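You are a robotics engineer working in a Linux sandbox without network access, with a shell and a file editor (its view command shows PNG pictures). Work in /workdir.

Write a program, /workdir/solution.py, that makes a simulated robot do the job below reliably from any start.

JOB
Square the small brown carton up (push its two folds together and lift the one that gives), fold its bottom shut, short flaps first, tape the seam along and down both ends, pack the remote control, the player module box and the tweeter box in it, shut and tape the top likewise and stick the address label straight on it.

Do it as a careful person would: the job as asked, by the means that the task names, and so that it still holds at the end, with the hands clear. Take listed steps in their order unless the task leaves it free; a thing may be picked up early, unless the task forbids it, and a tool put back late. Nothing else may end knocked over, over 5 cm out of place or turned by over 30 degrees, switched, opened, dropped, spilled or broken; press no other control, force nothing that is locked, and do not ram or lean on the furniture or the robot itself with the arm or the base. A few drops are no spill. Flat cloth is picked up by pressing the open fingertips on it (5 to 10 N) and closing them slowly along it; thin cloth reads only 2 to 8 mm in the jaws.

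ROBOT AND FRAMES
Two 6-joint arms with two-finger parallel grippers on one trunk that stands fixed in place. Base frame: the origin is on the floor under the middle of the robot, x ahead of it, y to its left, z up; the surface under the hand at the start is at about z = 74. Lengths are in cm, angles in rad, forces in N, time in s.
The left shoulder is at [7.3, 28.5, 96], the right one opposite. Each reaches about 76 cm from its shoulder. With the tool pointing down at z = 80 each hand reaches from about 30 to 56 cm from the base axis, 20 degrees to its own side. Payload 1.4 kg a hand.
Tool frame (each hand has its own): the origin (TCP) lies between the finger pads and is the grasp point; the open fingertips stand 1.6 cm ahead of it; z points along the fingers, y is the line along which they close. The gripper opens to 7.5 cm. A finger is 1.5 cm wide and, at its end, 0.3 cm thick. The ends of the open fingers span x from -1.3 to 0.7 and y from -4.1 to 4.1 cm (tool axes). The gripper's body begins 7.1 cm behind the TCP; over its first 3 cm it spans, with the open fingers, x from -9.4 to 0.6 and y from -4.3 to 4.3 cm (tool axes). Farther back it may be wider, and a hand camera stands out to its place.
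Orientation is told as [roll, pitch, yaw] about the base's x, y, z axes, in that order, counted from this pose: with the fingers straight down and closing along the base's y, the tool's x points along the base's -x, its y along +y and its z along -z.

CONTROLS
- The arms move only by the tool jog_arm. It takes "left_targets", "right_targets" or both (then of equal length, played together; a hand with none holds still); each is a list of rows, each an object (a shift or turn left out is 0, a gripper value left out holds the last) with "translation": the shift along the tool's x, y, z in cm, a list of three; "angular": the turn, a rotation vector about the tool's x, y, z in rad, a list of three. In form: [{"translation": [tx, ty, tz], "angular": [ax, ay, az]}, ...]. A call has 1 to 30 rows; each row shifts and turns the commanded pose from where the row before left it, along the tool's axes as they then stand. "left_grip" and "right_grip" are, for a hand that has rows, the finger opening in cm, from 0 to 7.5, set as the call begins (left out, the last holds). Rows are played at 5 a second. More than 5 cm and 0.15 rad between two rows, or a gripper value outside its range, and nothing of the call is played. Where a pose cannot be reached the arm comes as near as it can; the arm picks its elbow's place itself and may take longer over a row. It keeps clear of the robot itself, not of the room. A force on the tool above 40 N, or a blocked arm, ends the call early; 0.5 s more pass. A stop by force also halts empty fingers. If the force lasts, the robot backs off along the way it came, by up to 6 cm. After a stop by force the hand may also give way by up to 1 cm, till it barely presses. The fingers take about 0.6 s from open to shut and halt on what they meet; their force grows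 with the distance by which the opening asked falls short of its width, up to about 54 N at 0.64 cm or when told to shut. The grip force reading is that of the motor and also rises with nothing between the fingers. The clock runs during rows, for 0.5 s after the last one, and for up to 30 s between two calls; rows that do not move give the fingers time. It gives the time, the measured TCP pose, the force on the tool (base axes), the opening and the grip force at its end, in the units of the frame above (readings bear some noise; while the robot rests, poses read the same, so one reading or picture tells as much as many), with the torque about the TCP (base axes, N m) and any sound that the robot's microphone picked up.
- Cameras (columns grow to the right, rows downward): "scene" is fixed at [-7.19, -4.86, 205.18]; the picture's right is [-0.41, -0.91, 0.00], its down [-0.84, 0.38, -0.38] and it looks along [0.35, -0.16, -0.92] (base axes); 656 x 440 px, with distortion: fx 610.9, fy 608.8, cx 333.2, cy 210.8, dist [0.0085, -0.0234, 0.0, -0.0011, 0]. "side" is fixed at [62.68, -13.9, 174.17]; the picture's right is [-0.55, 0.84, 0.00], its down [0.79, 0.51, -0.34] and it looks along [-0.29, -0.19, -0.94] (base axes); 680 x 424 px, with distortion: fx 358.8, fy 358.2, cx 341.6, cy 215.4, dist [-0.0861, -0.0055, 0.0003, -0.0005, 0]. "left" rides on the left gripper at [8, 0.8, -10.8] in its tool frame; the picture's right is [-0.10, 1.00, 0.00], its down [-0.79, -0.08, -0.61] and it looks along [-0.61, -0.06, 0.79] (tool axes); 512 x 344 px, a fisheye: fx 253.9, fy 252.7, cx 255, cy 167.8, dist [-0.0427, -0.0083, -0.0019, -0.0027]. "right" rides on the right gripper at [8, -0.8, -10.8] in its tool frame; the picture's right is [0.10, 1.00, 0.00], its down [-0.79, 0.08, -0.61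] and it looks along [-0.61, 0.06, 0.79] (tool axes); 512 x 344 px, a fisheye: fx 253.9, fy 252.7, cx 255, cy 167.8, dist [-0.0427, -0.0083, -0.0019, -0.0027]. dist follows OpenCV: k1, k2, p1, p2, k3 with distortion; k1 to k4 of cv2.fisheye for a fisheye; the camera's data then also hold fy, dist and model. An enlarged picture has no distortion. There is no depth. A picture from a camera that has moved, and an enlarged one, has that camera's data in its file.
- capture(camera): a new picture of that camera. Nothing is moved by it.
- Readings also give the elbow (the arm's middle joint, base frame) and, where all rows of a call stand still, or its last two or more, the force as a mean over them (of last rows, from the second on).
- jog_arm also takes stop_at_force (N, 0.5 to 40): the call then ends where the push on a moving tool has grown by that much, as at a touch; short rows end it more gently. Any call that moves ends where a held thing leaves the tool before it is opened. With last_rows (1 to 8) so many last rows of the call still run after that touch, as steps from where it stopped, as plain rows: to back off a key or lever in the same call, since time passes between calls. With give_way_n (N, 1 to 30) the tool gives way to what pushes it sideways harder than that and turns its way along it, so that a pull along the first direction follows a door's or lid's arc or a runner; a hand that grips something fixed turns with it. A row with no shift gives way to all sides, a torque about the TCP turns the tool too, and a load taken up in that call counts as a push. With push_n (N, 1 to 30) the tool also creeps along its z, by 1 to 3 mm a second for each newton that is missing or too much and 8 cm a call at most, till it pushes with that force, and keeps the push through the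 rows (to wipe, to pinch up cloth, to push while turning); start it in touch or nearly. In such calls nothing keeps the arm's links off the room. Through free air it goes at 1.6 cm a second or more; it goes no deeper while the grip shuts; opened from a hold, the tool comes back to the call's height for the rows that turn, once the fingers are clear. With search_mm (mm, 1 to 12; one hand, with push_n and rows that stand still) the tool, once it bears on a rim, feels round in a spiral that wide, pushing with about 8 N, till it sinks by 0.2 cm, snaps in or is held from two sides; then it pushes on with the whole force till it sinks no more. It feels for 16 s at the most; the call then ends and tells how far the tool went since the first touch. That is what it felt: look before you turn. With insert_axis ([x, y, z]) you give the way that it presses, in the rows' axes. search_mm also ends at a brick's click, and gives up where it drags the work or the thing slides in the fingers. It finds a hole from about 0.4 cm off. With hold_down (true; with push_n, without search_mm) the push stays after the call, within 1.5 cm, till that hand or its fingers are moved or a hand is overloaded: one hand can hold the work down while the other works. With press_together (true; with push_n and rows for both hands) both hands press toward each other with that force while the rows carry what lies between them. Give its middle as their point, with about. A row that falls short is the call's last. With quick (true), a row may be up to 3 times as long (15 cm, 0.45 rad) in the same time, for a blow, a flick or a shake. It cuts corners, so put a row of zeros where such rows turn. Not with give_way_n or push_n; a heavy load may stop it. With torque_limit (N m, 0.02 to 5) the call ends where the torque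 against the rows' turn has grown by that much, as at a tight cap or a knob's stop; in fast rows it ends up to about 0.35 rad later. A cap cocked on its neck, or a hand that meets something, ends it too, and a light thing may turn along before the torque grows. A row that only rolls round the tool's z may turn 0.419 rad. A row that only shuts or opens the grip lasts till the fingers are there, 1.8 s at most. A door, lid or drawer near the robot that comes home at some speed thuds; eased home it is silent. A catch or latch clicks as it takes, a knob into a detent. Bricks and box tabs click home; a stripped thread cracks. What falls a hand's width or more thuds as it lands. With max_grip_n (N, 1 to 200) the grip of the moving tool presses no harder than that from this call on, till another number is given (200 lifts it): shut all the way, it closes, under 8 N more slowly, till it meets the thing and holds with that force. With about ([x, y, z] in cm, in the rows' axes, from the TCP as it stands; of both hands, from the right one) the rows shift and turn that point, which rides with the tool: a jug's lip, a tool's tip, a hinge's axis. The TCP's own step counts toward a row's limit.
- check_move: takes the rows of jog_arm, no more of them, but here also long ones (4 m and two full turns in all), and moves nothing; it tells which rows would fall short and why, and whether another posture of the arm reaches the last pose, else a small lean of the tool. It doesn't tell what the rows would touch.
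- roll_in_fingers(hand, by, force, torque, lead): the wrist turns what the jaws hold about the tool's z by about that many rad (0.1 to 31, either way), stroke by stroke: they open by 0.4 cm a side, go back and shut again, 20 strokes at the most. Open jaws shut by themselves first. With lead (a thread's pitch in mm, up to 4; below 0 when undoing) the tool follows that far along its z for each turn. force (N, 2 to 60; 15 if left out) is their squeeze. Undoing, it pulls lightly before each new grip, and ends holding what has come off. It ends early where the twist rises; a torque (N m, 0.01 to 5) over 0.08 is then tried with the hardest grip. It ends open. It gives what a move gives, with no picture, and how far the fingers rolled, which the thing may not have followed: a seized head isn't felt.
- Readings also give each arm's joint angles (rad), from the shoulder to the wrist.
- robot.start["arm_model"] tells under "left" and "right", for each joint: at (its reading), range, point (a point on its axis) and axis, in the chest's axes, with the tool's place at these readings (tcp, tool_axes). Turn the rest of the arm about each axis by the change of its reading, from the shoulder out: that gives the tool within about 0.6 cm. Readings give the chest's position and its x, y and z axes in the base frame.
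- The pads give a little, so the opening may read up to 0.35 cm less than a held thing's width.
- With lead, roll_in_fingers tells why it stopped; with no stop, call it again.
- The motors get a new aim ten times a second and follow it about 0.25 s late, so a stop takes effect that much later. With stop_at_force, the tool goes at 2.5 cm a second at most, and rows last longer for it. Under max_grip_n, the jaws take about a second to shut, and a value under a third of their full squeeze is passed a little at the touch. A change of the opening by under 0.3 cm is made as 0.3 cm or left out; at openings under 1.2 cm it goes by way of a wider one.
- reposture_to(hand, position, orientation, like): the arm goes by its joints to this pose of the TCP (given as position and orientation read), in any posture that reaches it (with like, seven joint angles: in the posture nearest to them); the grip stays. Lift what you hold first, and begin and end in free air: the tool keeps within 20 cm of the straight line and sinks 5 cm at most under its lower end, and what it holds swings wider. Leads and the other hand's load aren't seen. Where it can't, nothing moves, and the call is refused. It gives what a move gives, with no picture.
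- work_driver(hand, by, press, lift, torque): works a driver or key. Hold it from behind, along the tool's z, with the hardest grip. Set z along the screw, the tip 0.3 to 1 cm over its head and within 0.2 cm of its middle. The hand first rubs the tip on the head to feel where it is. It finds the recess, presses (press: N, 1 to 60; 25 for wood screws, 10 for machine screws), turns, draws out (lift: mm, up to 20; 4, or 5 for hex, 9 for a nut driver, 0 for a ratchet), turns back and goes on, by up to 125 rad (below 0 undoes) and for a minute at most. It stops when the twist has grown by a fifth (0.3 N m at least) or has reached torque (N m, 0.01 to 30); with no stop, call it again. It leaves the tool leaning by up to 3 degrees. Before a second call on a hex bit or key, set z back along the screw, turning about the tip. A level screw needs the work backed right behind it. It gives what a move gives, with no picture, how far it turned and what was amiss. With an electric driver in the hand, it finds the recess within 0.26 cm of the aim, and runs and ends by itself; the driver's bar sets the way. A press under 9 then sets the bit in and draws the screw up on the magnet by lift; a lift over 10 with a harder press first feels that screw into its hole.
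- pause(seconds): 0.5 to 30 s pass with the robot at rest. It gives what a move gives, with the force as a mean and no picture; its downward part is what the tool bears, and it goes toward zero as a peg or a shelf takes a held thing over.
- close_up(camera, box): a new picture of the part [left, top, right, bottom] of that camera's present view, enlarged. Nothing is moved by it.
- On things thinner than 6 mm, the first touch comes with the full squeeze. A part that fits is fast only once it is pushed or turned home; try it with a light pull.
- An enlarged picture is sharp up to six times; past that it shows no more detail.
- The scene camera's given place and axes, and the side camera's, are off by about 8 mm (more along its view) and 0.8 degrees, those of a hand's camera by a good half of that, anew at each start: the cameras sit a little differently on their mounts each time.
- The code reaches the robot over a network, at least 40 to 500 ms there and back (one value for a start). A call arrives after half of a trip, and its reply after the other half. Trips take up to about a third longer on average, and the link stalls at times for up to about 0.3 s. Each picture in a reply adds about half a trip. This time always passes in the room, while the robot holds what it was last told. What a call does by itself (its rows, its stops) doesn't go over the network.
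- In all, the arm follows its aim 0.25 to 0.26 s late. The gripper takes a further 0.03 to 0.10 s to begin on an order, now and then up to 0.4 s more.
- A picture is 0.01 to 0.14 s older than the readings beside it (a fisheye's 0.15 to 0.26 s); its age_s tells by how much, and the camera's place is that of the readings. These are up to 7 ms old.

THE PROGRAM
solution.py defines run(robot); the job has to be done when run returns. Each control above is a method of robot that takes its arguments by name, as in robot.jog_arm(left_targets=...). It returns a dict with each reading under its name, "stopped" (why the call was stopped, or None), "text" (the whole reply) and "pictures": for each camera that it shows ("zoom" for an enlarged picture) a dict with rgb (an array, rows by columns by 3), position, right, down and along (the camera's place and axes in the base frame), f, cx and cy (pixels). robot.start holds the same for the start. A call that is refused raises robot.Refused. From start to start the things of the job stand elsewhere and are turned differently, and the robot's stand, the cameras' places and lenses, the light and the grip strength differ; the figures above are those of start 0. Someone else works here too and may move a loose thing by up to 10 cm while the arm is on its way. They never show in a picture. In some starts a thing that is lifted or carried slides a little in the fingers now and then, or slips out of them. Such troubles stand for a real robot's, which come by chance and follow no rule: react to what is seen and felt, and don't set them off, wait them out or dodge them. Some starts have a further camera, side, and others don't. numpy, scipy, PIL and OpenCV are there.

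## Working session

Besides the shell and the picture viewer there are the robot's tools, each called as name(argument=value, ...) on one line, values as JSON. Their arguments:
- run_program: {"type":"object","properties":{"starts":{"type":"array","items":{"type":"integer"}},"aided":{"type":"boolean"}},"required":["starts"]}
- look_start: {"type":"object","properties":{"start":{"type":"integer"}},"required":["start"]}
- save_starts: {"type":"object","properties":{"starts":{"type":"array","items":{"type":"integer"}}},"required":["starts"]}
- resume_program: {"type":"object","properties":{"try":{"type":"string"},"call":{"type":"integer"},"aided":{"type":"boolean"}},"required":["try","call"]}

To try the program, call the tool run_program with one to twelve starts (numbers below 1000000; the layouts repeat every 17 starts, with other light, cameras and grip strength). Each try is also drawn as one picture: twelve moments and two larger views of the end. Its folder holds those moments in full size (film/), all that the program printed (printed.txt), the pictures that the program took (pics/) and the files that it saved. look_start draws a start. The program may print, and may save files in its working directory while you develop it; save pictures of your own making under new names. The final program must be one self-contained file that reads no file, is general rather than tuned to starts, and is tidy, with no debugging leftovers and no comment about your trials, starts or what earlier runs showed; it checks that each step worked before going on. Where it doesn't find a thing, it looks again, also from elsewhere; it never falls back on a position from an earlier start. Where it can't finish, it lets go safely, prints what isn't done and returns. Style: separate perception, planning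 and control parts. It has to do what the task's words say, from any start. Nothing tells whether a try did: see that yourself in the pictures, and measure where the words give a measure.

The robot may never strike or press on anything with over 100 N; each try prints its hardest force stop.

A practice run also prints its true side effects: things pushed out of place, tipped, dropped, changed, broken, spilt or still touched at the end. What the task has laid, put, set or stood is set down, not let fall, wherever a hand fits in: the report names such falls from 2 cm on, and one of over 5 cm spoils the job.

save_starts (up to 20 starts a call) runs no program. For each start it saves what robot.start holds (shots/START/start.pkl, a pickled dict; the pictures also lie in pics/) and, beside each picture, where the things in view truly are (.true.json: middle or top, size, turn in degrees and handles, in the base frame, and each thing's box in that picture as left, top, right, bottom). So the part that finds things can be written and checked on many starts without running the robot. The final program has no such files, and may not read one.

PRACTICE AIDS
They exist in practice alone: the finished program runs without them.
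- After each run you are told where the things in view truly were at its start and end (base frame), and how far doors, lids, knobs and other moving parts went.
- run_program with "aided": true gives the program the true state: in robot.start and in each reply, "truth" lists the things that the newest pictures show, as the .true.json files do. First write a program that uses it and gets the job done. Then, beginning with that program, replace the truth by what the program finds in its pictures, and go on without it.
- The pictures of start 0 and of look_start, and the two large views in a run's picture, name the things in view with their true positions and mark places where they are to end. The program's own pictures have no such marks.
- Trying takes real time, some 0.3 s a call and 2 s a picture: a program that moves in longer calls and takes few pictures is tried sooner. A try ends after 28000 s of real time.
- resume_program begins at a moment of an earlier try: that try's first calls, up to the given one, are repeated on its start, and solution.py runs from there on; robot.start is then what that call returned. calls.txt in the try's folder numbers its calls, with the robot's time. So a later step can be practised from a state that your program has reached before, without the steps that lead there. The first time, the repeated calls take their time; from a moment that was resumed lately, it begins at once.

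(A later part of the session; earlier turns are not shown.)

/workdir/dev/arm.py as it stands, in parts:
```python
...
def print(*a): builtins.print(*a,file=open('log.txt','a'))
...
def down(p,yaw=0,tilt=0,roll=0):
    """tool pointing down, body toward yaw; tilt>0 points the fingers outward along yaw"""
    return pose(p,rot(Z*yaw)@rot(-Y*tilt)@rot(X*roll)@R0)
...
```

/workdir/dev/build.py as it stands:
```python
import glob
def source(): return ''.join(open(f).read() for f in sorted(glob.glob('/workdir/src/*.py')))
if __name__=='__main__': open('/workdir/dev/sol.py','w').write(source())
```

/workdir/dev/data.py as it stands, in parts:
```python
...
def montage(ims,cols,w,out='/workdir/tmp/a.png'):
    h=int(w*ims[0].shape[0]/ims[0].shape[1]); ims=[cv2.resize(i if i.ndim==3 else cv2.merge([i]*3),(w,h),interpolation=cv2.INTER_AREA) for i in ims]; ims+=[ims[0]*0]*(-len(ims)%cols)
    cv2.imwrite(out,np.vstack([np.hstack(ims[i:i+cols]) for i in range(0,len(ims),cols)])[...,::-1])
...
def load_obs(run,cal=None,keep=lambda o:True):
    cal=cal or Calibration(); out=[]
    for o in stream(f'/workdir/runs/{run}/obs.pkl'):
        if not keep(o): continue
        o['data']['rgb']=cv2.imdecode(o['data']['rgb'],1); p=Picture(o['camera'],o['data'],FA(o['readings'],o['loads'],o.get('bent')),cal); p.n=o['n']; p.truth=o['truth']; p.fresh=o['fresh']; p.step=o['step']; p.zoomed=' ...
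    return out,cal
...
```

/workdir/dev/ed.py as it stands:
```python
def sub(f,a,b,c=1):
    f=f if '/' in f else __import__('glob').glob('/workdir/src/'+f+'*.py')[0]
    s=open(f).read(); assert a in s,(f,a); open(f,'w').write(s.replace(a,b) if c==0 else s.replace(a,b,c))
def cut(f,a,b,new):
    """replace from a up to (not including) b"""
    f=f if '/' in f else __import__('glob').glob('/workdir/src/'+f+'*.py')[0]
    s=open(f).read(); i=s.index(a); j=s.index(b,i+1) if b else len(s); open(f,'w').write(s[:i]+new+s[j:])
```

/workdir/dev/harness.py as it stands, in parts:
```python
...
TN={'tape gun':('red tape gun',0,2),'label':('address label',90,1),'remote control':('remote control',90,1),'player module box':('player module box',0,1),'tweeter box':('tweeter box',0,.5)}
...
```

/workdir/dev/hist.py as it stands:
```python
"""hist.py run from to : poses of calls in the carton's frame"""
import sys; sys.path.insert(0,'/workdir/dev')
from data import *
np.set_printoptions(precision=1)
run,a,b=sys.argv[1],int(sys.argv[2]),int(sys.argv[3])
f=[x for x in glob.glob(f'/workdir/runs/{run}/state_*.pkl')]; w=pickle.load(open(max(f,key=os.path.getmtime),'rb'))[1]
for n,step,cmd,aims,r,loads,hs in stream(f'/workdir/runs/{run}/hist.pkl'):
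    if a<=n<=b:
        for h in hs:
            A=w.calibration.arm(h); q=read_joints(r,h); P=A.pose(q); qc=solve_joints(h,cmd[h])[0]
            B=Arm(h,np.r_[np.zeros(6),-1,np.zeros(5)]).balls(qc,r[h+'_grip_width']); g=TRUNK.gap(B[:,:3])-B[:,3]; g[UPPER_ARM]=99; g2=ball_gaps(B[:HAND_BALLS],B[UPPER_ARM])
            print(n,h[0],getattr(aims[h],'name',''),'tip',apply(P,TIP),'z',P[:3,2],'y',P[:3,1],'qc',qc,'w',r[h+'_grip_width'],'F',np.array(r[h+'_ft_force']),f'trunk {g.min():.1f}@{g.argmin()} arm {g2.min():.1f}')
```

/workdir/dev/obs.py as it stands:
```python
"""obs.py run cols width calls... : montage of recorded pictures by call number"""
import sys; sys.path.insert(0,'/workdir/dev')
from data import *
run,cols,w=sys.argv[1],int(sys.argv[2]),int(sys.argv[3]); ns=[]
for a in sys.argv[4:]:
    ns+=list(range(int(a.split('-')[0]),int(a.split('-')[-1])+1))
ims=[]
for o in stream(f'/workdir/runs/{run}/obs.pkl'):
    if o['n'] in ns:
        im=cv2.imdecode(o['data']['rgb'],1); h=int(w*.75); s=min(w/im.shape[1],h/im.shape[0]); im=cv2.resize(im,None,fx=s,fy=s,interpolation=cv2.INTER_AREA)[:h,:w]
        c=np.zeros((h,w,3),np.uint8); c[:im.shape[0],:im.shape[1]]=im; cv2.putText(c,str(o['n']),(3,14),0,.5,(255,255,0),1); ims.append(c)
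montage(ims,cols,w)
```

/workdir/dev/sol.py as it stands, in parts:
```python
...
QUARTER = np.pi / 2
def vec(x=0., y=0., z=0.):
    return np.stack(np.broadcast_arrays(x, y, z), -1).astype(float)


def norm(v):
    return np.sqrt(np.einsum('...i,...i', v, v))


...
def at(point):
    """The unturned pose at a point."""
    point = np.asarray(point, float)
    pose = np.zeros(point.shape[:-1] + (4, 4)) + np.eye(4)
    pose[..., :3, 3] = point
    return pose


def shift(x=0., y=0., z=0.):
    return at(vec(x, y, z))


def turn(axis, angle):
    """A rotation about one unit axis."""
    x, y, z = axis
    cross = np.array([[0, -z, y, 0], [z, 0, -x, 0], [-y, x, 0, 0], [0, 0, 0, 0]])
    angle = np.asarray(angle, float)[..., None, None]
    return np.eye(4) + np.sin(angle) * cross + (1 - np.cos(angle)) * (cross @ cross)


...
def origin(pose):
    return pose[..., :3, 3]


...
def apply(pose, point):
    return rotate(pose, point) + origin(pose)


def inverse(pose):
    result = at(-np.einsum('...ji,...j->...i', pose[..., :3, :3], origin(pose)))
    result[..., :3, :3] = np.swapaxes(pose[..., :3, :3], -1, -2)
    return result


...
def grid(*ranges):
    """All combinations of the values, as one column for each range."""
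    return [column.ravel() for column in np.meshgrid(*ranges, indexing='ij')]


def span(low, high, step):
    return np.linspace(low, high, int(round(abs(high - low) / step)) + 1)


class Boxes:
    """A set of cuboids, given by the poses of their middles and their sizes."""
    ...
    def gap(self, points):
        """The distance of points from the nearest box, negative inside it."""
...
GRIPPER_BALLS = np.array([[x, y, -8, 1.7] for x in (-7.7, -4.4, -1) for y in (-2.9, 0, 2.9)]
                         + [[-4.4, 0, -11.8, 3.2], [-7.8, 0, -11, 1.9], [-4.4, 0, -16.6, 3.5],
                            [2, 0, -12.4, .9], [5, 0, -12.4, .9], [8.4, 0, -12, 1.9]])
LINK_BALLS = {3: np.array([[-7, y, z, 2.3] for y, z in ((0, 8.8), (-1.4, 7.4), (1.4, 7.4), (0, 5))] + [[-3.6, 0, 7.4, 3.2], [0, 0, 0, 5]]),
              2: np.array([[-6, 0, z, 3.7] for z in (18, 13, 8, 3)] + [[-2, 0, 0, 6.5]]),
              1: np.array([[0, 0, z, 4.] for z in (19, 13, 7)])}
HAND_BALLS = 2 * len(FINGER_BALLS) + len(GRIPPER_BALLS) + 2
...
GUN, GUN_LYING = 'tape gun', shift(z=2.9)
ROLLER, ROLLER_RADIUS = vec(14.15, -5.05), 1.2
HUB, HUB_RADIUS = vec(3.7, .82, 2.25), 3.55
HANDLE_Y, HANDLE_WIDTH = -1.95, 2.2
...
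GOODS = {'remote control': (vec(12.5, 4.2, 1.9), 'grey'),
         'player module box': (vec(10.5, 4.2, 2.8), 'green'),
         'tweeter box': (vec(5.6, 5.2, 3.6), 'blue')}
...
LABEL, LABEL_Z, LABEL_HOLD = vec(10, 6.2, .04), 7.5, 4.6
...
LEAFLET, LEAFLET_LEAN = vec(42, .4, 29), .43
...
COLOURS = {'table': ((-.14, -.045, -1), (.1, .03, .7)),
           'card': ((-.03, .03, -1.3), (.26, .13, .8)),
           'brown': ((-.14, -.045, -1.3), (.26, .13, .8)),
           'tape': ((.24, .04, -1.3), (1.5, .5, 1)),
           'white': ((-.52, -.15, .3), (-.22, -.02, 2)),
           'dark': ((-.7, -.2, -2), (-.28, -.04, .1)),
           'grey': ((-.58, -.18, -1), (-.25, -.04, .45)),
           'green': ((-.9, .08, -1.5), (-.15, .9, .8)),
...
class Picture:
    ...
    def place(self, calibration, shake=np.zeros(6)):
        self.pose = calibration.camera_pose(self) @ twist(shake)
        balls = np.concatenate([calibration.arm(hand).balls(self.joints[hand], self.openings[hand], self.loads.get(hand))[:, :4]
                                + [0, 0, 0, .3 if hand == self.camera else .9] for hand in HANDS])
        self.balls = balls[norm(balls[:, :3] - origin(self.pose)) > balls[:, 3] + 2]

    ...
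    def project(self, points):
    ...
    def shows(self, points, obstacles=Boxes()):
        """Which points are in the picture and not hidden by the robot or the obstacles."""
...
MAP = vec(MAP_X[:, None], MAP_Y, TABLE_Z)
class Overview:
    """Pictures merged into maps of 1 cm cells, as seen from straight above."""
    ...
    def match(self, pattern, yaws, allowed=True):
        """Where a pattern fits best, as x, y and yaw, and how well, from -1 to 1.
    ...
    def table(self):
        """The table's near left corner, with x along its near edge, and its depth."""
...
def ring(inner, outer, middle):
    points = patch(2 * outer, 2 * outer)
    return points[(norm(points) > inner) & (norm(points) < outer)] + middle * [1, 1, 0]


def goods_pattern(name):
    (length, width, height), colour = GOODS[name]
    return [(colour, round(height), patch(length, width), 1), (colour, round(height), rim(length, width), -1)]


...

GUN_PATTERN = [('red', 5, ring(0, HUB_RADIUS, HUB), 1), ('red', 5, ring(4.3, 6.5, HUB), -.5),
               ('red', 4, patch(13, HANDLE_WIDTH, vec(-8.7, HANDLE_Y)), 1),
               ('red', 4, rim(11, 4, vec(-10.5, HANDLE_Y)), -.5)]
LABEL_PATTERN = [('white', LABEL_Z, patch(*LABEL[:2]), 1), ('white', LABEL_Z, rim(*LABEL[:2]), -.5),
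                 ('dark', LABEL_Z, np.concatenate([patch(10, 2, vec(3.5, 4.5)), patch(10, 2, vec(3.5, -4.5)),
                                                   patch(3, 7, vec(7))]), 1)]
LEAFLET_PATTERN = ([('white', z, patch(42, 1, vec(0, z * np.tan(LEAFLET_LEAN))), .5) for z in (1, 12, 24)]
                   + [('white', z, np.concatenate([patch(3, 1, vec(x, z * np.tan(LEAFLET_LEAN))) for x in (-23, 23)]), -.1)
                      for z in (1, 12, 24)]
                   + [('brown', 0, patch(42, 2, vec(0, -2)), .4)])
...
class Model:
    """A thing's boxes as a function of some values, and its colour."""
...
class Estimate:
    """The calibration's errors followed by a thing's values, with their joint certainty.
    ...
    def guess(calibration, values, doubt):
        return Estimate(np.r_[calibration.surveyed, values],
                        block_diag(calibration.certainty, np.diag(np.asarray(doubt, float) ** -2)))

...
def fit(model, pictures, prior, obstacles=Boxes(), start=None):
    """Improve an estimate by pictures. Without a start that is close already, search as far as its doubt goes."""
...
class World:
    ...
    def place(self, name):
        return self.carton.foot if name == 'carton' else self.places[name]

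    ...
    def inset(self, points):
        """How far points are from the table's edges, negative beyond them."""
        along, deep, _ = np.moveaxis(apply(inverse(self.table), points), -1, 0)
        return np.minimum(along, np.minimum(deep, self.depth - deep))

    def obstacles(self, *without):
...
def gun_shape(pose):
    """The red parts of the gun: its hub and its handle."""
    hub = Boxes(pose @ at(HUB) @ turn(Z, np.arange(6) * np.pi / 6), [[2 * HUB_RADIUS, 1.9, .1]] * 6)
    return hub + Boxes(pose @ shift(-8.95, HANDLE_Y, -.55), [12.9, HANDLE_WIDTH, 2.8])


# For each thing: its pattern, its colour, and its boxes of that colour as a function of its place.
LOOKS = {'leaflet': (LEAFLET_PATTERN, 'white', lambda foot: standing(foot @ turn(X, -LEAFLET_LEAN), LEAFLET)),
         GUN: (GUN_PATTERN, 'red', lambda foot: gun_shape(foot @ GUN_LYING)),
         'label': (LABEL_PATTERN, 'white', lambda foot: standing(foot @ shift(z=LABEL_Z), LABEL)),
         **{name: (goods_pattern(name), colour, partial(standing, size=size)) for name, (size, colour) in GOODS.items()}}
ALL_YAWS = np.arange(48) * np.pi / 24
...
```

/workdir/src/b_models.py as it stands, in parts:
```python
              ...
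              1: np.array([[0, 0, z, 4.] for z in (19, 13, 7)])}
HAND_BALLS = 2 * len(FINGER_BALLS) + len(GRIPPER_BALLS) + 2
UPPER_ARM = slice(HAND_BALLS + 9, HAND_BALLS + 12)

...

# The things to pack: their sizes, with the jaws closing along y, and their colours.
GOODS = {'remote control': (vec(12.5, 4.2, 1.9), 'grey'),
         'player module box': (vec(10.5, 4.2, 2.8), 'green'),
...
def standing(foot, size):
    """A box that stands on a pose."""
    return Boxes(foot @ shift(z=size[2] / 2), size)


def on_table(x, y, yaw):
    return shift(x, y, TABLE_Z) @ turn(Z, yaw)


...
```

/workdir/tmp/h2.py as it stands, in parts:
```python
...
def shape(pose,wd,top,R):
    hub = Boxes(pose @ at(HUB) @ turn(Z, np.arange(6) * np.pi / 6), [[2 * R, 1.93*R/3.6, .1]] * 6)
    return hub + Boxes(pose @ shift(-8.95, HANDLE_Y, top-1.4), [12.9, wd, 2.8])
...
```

```bash
cd /workdir; cat > tmp/e.py <<'E'
import sys; sys.path.insert(0,'/workdir/dev')
from ed import *
sub('b_','len(GRIPPER_BALLS) + 2','len(GRIPPER_BALLS) + len(LINK_BALLS[3])')
sub('b_','slice(HAND_BALLS + 9, HAND_BALLS + 12)','slice(HAND_BALLS + 5, HAND_BALLS + 8)')
E
python3 tmp/e.py; python3 dev/build.py; python3 dev/hist.py 069_start13 600 622 | cut -c1-170 | head -12;  python3 dev/hist.py 069_start0 462 490 | cut -c1-170; python3 dev/obs.py 069_start13 4 400 607 608 609 610; cp tmp/a.png tmp/b.png;  python3 dev/obs.py 069_start0 4 400 489-492; python3 -c "
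import cv2,numpy as np; a,b=cv2.imread('tmp/a.png'),cv2.imread('tmp/b.png'); cv2.imwrite('tmp/a.png',np.vstack([b,a]))"
```

```text
600 l  tip [ 40.   25.9 109. ] z [ 0.4 -0.1 -0.9] y [ 0.8 -0.4  0.4] qc [-0.8  0.9  0.6  0.9  0.3  0.7] w 4.51 F [-2.   0.9 -0.8] trunk 13.5@41 arm 23.2
600 r  tip [50.1 15.  81. ] z [ 0.7  0.1 -0.7] y [-0.1  1.   0.1] qc [-0.  -0.7  2.   1.5 -0.4 -1.7] w 6.6 F [ -8.4 -11.9   1.5] trunk 5.7@2 arm 8.2
605 r ready tip [51.2 14.9 80.8] z [ 0.7  0.1 -0.7] y [-0.1  1.   0.1] qc [0.9 1.1 1.  0.3 0.5 0.7] w 6.6 F [-9.  -9.7  1.8] trunk 14.1@41 arm 21.9
606 r lower tip [55.1 16.2 78. ] z [ 0.8  0.1 -0.6] y [-0.1  1.   0.1] qc [0.9 1.1 0.9 0.4 0.5 0.7] w 6.6 F [-11.9 -11.5   4.9] trunk 14.1@41 arm 22.3
611 r ready tip [50.5 15.  80.4] z [ 0.7  0.1 -0.7] y [-0.1  1.   0.1] qc [0.8 1.4 0.7 0.4 0.5 0.6] w 6.6 F [ 8.5 10.5 -0.4] trunk 12.6@41 arm 23.1
616 r  tip [50.9 15.2 81.1] z [ 0.7  0.1 -0.7] y [-0.1  1.   0.1] qc [0.9 1.1 1.  0.4 0.5 0.7] w 6.6 F [2.5 3.7 0.6] trunk 14.1@41 arm 22.2
621 r lower tip [55.5 16.2 78.2] z [ 0.8  0.2 -0.6] y [-0.1  1.   0.1] qc [0.9 1.1 0.9 0.4 0.5 0.7] w 6.6 F [7.  8.8 1.3] trunk 14.1@41 arm 22.3
462 l  tip [ 48.   12.2 100.8] z [ 0.4 -0.2 -0.9] y [0.9 0.3 0.4] qc [-0.7  0.8  1.   0.5  0.5  0.7] w 4.49 F [-3.5  2.2 -2.3] trunk 14.3@41 arm 21.9
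463 r  tip [60.7  1.4 81.2] z [ 0.4  0.5 -0.8] y [-0.8  0.6  0. ] qc [ 0.6 -0.7  2.   1.4  0.  -0.8] w 6.64 F [-13.6  -6.    0.7] trunk 5.8@2 arm 9.2
468 r lower tip [62.5  3.  74.4] z [ 0.4  0.5 -0.8] y [-0.8  0.6 -0. ] qc [ 0.5  1.1  0.8  0.5 -0.4 -0.4] w 6.64 F [-10.3  -6.    1.5] trunk 14.5@41 arm 22.6
473 r lower tip [62.8  2.7 74.2] z [ 0.4  0.5 -0.8] y [-0.8  0.6 -0. ] qc [ 0.5  1.4  0.5  0.6 -0.3 -0.4] w 4.18 F [-11.   -5.    2.8] trunk 14.8@41 arm 23.5
474 r lift tip [62.1  1.7 79.4] z [ 0.4  0.5 -0.8] y [-0.8  0.6  0. ] qc [ 0.5  1.5  0.4  0.6 -0.3 -0.4] w 4.18 F [-8.9 -3.5 -1.3] trunk 14.8@41 arm 23.6
477 r  tip [ 57.1 -24.3 101.3] z [ 0.6  0.6 -0.5] y [-0.8  0.4 -0.4] qc [ 0.4  1.3  0.6  0.6 -0.4 -0.4] w 4.18 F [-5.8  0.2 -2.9] trunk 14.4@41 arm 23.3
478 r  tip [ 43.1 -37.9  80.8] z [ 0.3  0.6 -0.8] y [-0.9  0.5 -0. ] qc [-0.1  0.3  1.7  0.3 -0.8 -1.1] w 4.18 F [ 2.6 -0.6  2.6] trunk 16.7@41 arm 18.3
480 r set_down tip [ 42.8 -38.2  74.7] z [ 0.3  0.5 -0.8] y [-0.9  0.5  0. ] qc [-0.4  0.5  1.9  0.6 -0.7 -1.5] w 4.18 F [ 0.6 -0.8  1. ] trunk 15.4@41 arm 16.6
481 r  tip [ 42.8 -38.3  74.7] z [ 0.3  0.5 -0.8] y [-0.9  0.5  0. ] qc [-0.4  0.7  2.   0.4 -0.7 -1.5] w 6.58 F [ 0.2 -0.1  0.1] trunk 14.9@41 arm 16.2
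482 r leave tip [ 42.9 -38.2  80.8] z [ 0.3  0.5 -0.8] y [-0.9  0.5  0. ] qc [-0.4  0.7  2.   0.4 -0.7 -1.5] w 6.58 F [-0.3 -0.3 -3.2] trunk 14.9@41 arm 16.2
483 r  tip [ 43.6 -37.   81. ] z [ 0.1  0.3 -1. ] y [ 0.9 -0.5 -0. ] qc [-0.4  0.5  1.9  0.7 -0.7 -1.5] w 6.58 F [ 5.6 -3.2 -1.1] trunk 15.4@41 arm 16.6
488 r lower tip [ 43.8 -36.2  74.2] z [ 0.1  0.3 -1. ] y [ 0.9 -0.5  0. ] qc [-0.4  0.5  1.9  0.7 -0.3  1.7] w 6.58 F [-2.4  1.5  0.5] trunk 15.4@41 arm 16.8
```

View /workdir/tmp/a.png

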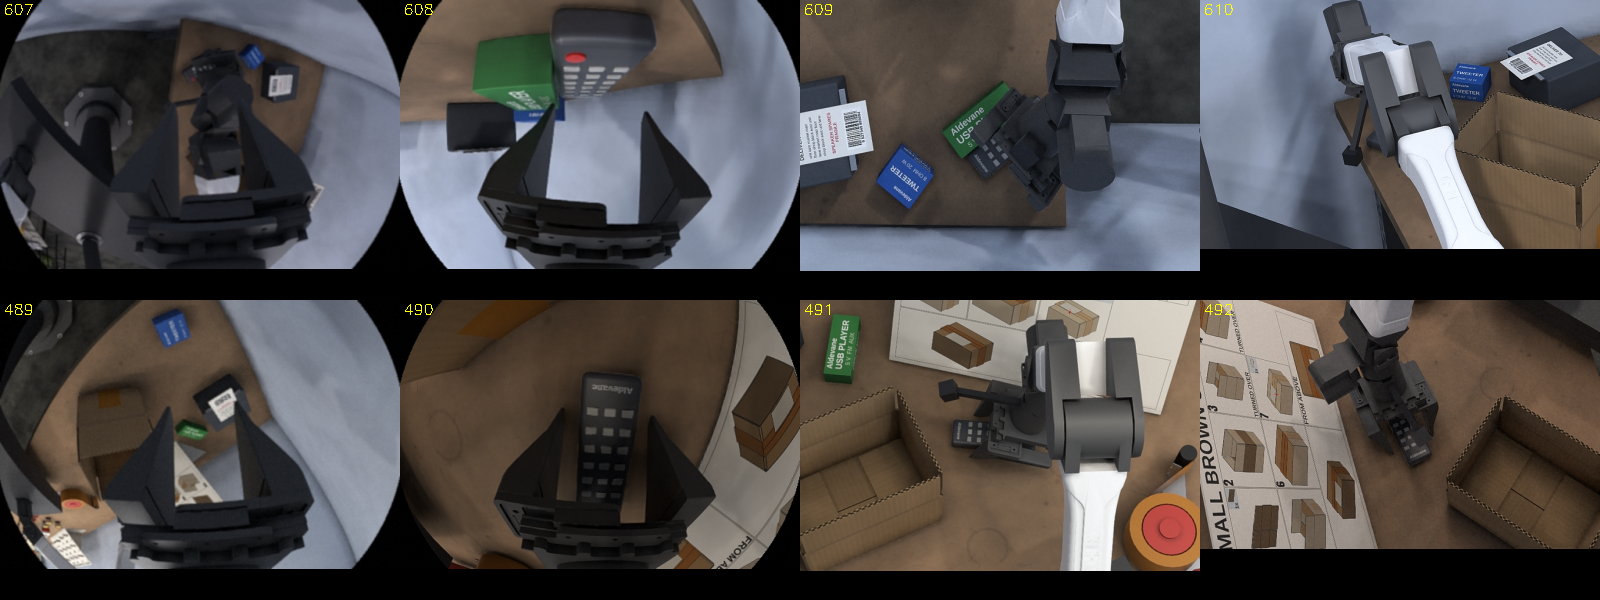

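```bash
cd /workdir; grep -E "siding|see " runs/069_start13/log.txt | head -6; cat > tmp/ff.py <<'E'
import sys; sys.path.insert(0,'/workdir/dev')
from data import *
import harness
run='069_start0'; w=pickle.load(open(f'/workdir/runs/{run}/state_pack1.pkl','rb'))[1]; cal=w.calibration; W=w.world; name='remote control'
for lo in (-1,-1.6):
  COLOURS['grey']=((-.58,-.18,lo),(-.25,-.04,.45))
  for a,b in ((484,487),(489,492),(494,497),(505,509)):
    P,_=load_obs(run,cal,lambda o:a<=o['n']<=b); t=P[-1].truth[name]; o=W.obstacles(name); pat,col,shape=LOOKS[name]
    pl,sc=Overview(P,o).match(pat,ALL_YAWS,(W.inset(MAP)>1)&(o.gap(MAP+Z)>1))
    f=lambda g:fit(Model(lambda *p:shape(on_table(*p)),col),P,Estimate.guess(cal,g,[1.3,1.3,.15]),o)
    e1,e2=f([*t['centre'][:2],np.radians(t['yaw']+90)]),f([69,-38,np.radians(t['yaw']+172)])
    print(lo,a,pl.round(),'%.2f true %.2f/%d false %.2f/%d'%(sc,e1.support,e1.edges,e2.support,e2.edges),'inset %.0f'%W.inset(vec(69,-38,74)))
P,_=load_obs(run,cal,lambda o:o['n']==490); print(P[0].colours[105,245:290:15].round(2).tolist(),P[0].colours[105,310].round(2).tolist())
E
python3 tmp/ff.py | cut -c1-200
```

```text
27 siding remo l [49 -3] [54 15] 0s
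599 siding remo r [53 15] [39 -34] 0s
604 see remot [0.6 0.6 -0.3]
615 see remot [0.6 0.7 -0.2]
620 see remot [0.7 0.6 0.1]
645 see remot [0.7 0.7 -0.2]
-1 484 [ 43. -38.   1.] 0.73 true 0.62/65 false 0.74/19 inset 17
-1 489 [ 70. -36.   2.] 0.50 true 0.28/47 false 0.72/19 inset 17
-1 494 [ 43. -38.   1.] 0.69 true 0.75/43 false 0.76/33 inset 17
-1 505 [ 43. -38.   1.] 0.71 true 0.84/68 false 0.85/43 inset 17
-1.6 484 [ 43. -38.   1.] 0.73 true 0.69/65 false 0.74/19 inset 17
-1.6 489 [ 70. -36.   2.] 0.50 true 0.45/48 false 0.72/19 inset 17
-1.6 494 [ 43. -38.   1.] 0.69 true 0.77/43 false 0.76/33 inset 17
-1.6 505 [ 43. -38.   1.] 0.71 true 0.83/68 false 0.85/43 inset 17
[[-0.4000000059604645, -0.10000000149011612, -0.28999999165534973], [-0.4099999964237213, -0.10000000149011612, -0.3400000035762787], [-0.4399999976158142, -0.10999999940395355, -0.5199999809265137]] 
```

```bash
cd /workdir; python3 - <<'E'
import sys; sys.path.insert(0,'/workdir/dev')
from data import *
import harness
ims=[]
for run,a,b in (('069_start2',342,368),('069_start3',392,413)):
    w=pickle.load(open(f'/workdir/runs/{run}/state_seal1.pkl','rb'))[1]; P,_=load_obs(run,w.calibration,lambda o:a<=o['n']<=b)
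    t=P[-1].truth['red tape gun']; c=np.array(t['centre']); print({k:t[k] for k in t if k not in('box','name')})
    P=[p for p in P if p.shows(c+np.array([[0,0,0.],[8,0,0],[-8,0,0],[0,8,0],[0,-8,0]])).all()]; P.sort(key=lambda p:-p.focal[0]/norm(c-origin(p.pose)))
    for p in P[:4]:
        r=int(19*p.focal[0]/norm(c-origin(p.pose))); x,y=np.int32(p.project(c)); im=cv2.copyMakeBorder(p.rgb,r,r,r,r,0)[y:y+2*r,x:x+2*r]; ims.append(cv2.resize(im,(380,380))); print(p.n,p.camera,end=' ')
montage(ims,4,380)
E
```

```text
{'centre': [47.5, -53.3, 78.9], 'size': [30.7, 12.5, 5.8], 'yaw': 114.0, 'tilt': 90, 'foot_top_z': [67.6, 90.3], 'handles': [[51.2, -61.9, 77.2]]}
345 side 342 side 350 right 355 right {'centre': [27.9, -56.4, 76.7], 'size': [30.7, 12.5, 5.8], 'yaw': 53.0, 'tilt': 176, 'foot_top_z': [72.8, 80.7], 'handles': [[20.9, -62.8, 76.1]]}
395 side 405 right 397 side 402 side 
```

View /workdir/tmp/a.png

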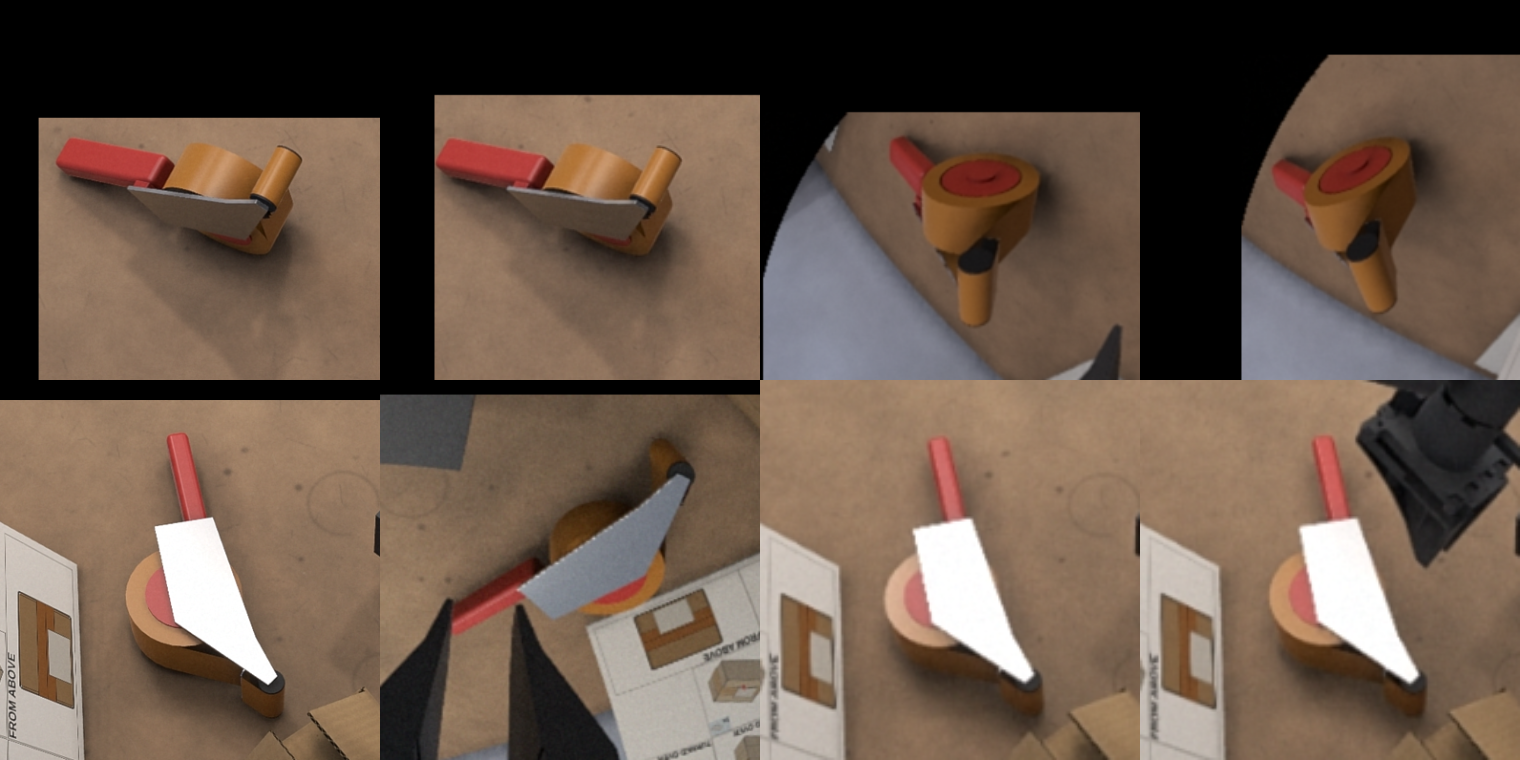

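```bash
cd /workdir; cat > tmp/e.py <<'E'
import sys; sys.path.insert(0,'/workdir/dev')
from ed import *
sub('b_','''
# The things to pack:''','''# How the gun can come to rest, as poses of its foot: hub up, on edge with the roller up or down, and hub down.
HUB_UP, ROLLER_UP, ROLLER_DOWN, HUB_DOWN = range(4)
RESTS = (shift(z=[2.9, 4.9, 4.7, 2.7]) @ turn(Y, [0, -.37, -.11, -.06]) @ turn(X, [0, -QUARTER, QUARTER, np.pi])
         @ inverse(GUN_LYING))


def rest_of(place):
    return np.argmax(RESTS[:, 2, :3] @ place[2, :3])


# The things to pack:''')
cut('c2','GUN_PATTERN =','LABEL_PATTERN','''def gun_pattern(rest):
    """The red handle with the table beside it, and the roll and the roller, which hide the table."""
    pose, handle = rest @ GUN_LYING, vec(span(-14.5, -6, .5), HANDLE_Y, -.55)
    beside = np.concatenate([apply(pose, handle) + aside for aside in (3.5 * Y, -3.5 * Y)] + [apply(pose, handle[:4] - 3.5 * X)])
    parts = (('red', apply(pose, handle), 1.2), ('red', beside, -.6), ('brown', apply(pose, ring(3.5, 4.7, HUB)), -.8),
             ('brown', apply(pose, ROLLER + vec(*grid([-2, -1, 0], [0], [-1, 0, 1]))), -.4))
    return [(kind, height, points[level] * [1, 1, 0], weight * level.mean()) for kind, points, weight in parts
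            for height in (1, 3, 5, 7, 9, 11, 13, 15) if (level := abs(points[:, 2] - height) <= 1).any()]


''')
cut('c5','# For each thing: its pattern','ALL_YAWS','''def screens(name, foot):
    """The parts of a thing that may hide its coloured ones: the gun's roll and side plate."""
    return Boxes(foot @ GUN_LYING @ at([[3.7, .8, -.3], [2, -2, -2.7]]), [[9, 9, 4.6], [14, 5, .2]]) if name == GUN else Boxes()


# For each thing: its pattern in each way of resting, its colour, and its boxes of that colour as a function of its place.
LOOKS = {'leaflet': ([LEAFLET_PATTERN], 'white', lambda foot: standing(foot @ turn(X, -LEAFLET_LEAN), LEAFLET)),
         GUN: (list(map(gun_pattern, RESTS)), 'red', lambda foot: gun_shape(foot @ GUN_LYING)),
         'label': ([LABEL_PATTERN], 'white', lambda foot: standing(foot @ shift(z=LABEL_Z), LABEL)),
         **{name: ([goods_pattern(name)], colour, partial(standing, size=size)) for name, (size, colour) in GOODS.items()}}
''')
sub('c1',"'grey': ((-.58, -.18, -1),","'grey': ((-.58, -.18, -1.6),")
E
python3 tmp/e.py; python3 dev/build.py; cat > tmp/sc.py <<'E'
import sys,glob; sys.path.insert(0,'/workdir/dev')
from data import *
import harness
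from harness import TN
def test(W,name,P,t):
    o=W.obstacles(name); O=Overview(P,o); ok=(W.inset(MAP)>1)&(o.gap(MAP+Z)>1); near=norm((MAP-t['centre'])[...,:2])<9
    R=[O.match(p,ALL_YAWS,ok&near) for p in LOOKS[name][0]]; k=np.argmax([r[1] for r in R]); F=max(O.match(p,ALL_YAWS,ok&(norm((MAP-t['centre'])[...,:2])>(24 if name==GUN else 12)))[1] for p in LOOKS[name][0])
    e=norm(R[k][0][:2]-t['centre'][:2])
    return '/'.join('%.0f'%(100*r[1]) for r in R)+'(%.0f)'%(100*F)+('!%.0f'%e if e>2 else '')
for d in sorted(glob.glob('/workdir/runs/069_start*'))+['/workdir/runs/063_start1','/workdir/runs/065_start4']:
    run=d.split('/')[-1]; n,w,T=pickle.load(open(d+'/state_room.pkl','rb')); P,_=load_obs(run,w.calibration,lambda o:o['step']=='survey' and o['n']>0)
    P=[p for p in P if not p.zoomed]; P=P[6:]
    print(run[-7:],*[k[:3]+' '+test(w.world,k,P,T[TN[k][0]]) for k in TN])
for run,L in (('069_start2',((344,345),(349,352),(354,357),(359,362))),('069_start3',((396,397),(399,402),(404,407),(409,412)))):
    w=pickle.load(open(f'/workdir/runs/{run}/state_seal1.pkl','rb'))[1]
    for a,b in L:
        P,_=load_obs(run,w.calibration,lambda o:a<=o['n']<=b); t=P[-1].truth['red tape gun']; print(a,test(w.world,GUN,P,t),test(w.world,GUN,[p for p in P if p.camera!='side'],t),end=' | ')
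    print()
E
time python3 tmp/sc.py
```

```text
_start0 tap 76/54/31/57(49) lab 80(18) rem 70(32) pla 69(25) twe 70(25)
start13 tap 81/73/61/64(62) lab 62(23) rem 57(36) pla 49(25)!2 twe 64(35)
start14 tap 77/57/57/50(44) lab 70(21) rem 70(33) pla 73(26) twe 61(27)
start15 tap 74/78/53/52(42) lab 73(26) rem 74(31) pla 79(28) twe 73(25)
_start2 tap 76/62/54/50(39) lab 71(17) rem 58(24) pla 68(26) twe 56(26)
_start3 tap 81/61/52/56(47) lab 80(11) rem 69(25) pla 78(24) twe 65(26)
_start5 tap 79/65/45/64(45) lab 60(19) rem 62(43) pla 63(28) twe 59(27)
_start7 tap 58/47/47/47(45) lab 84(34) rem 73(48) pla 71(28) twe 63(27)
_start8 tap 88/64/72/62(52) lab 64(23) rem 44(47) pla 60(32) twe 49(31)
_start9 tap 83/56/48/54(39) lab 64(26) rem 72(48) pla 78(25) twe 54(26)
_start1 tap 85/77/62/58(50) lab 70(22) rem 76(39) pla 63(26) twe 60(28)
_start4 tap 72/66/71/56(46) lab 55(26) rem 63(37) pla 75(28) twe 55(25)
344 16/17/13/12(50)!9 10/9/9/9(19)!9 | 349 2/5/3/-8(41)!9 15/27/37/25(47)!6 | 354 11/17/6/4(41)!8 25/34/39/17(44)!8 | 359 4/-6/10/-1(40)!9 7/20/29/18(38)!9 | 
396 49/84/75/78(44)!3 29/33/30/29(39)!3 | 399 52/79/81/84(44) 59/72/75/85(39) | 404 54/80/83/84(39) 58/67/76/67(39)!2 | 409 54/77/76/78(44) 64/65/60/68(40) | 
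real	2m7.769s
user	2m26.625s
sys	0m1.012s
```

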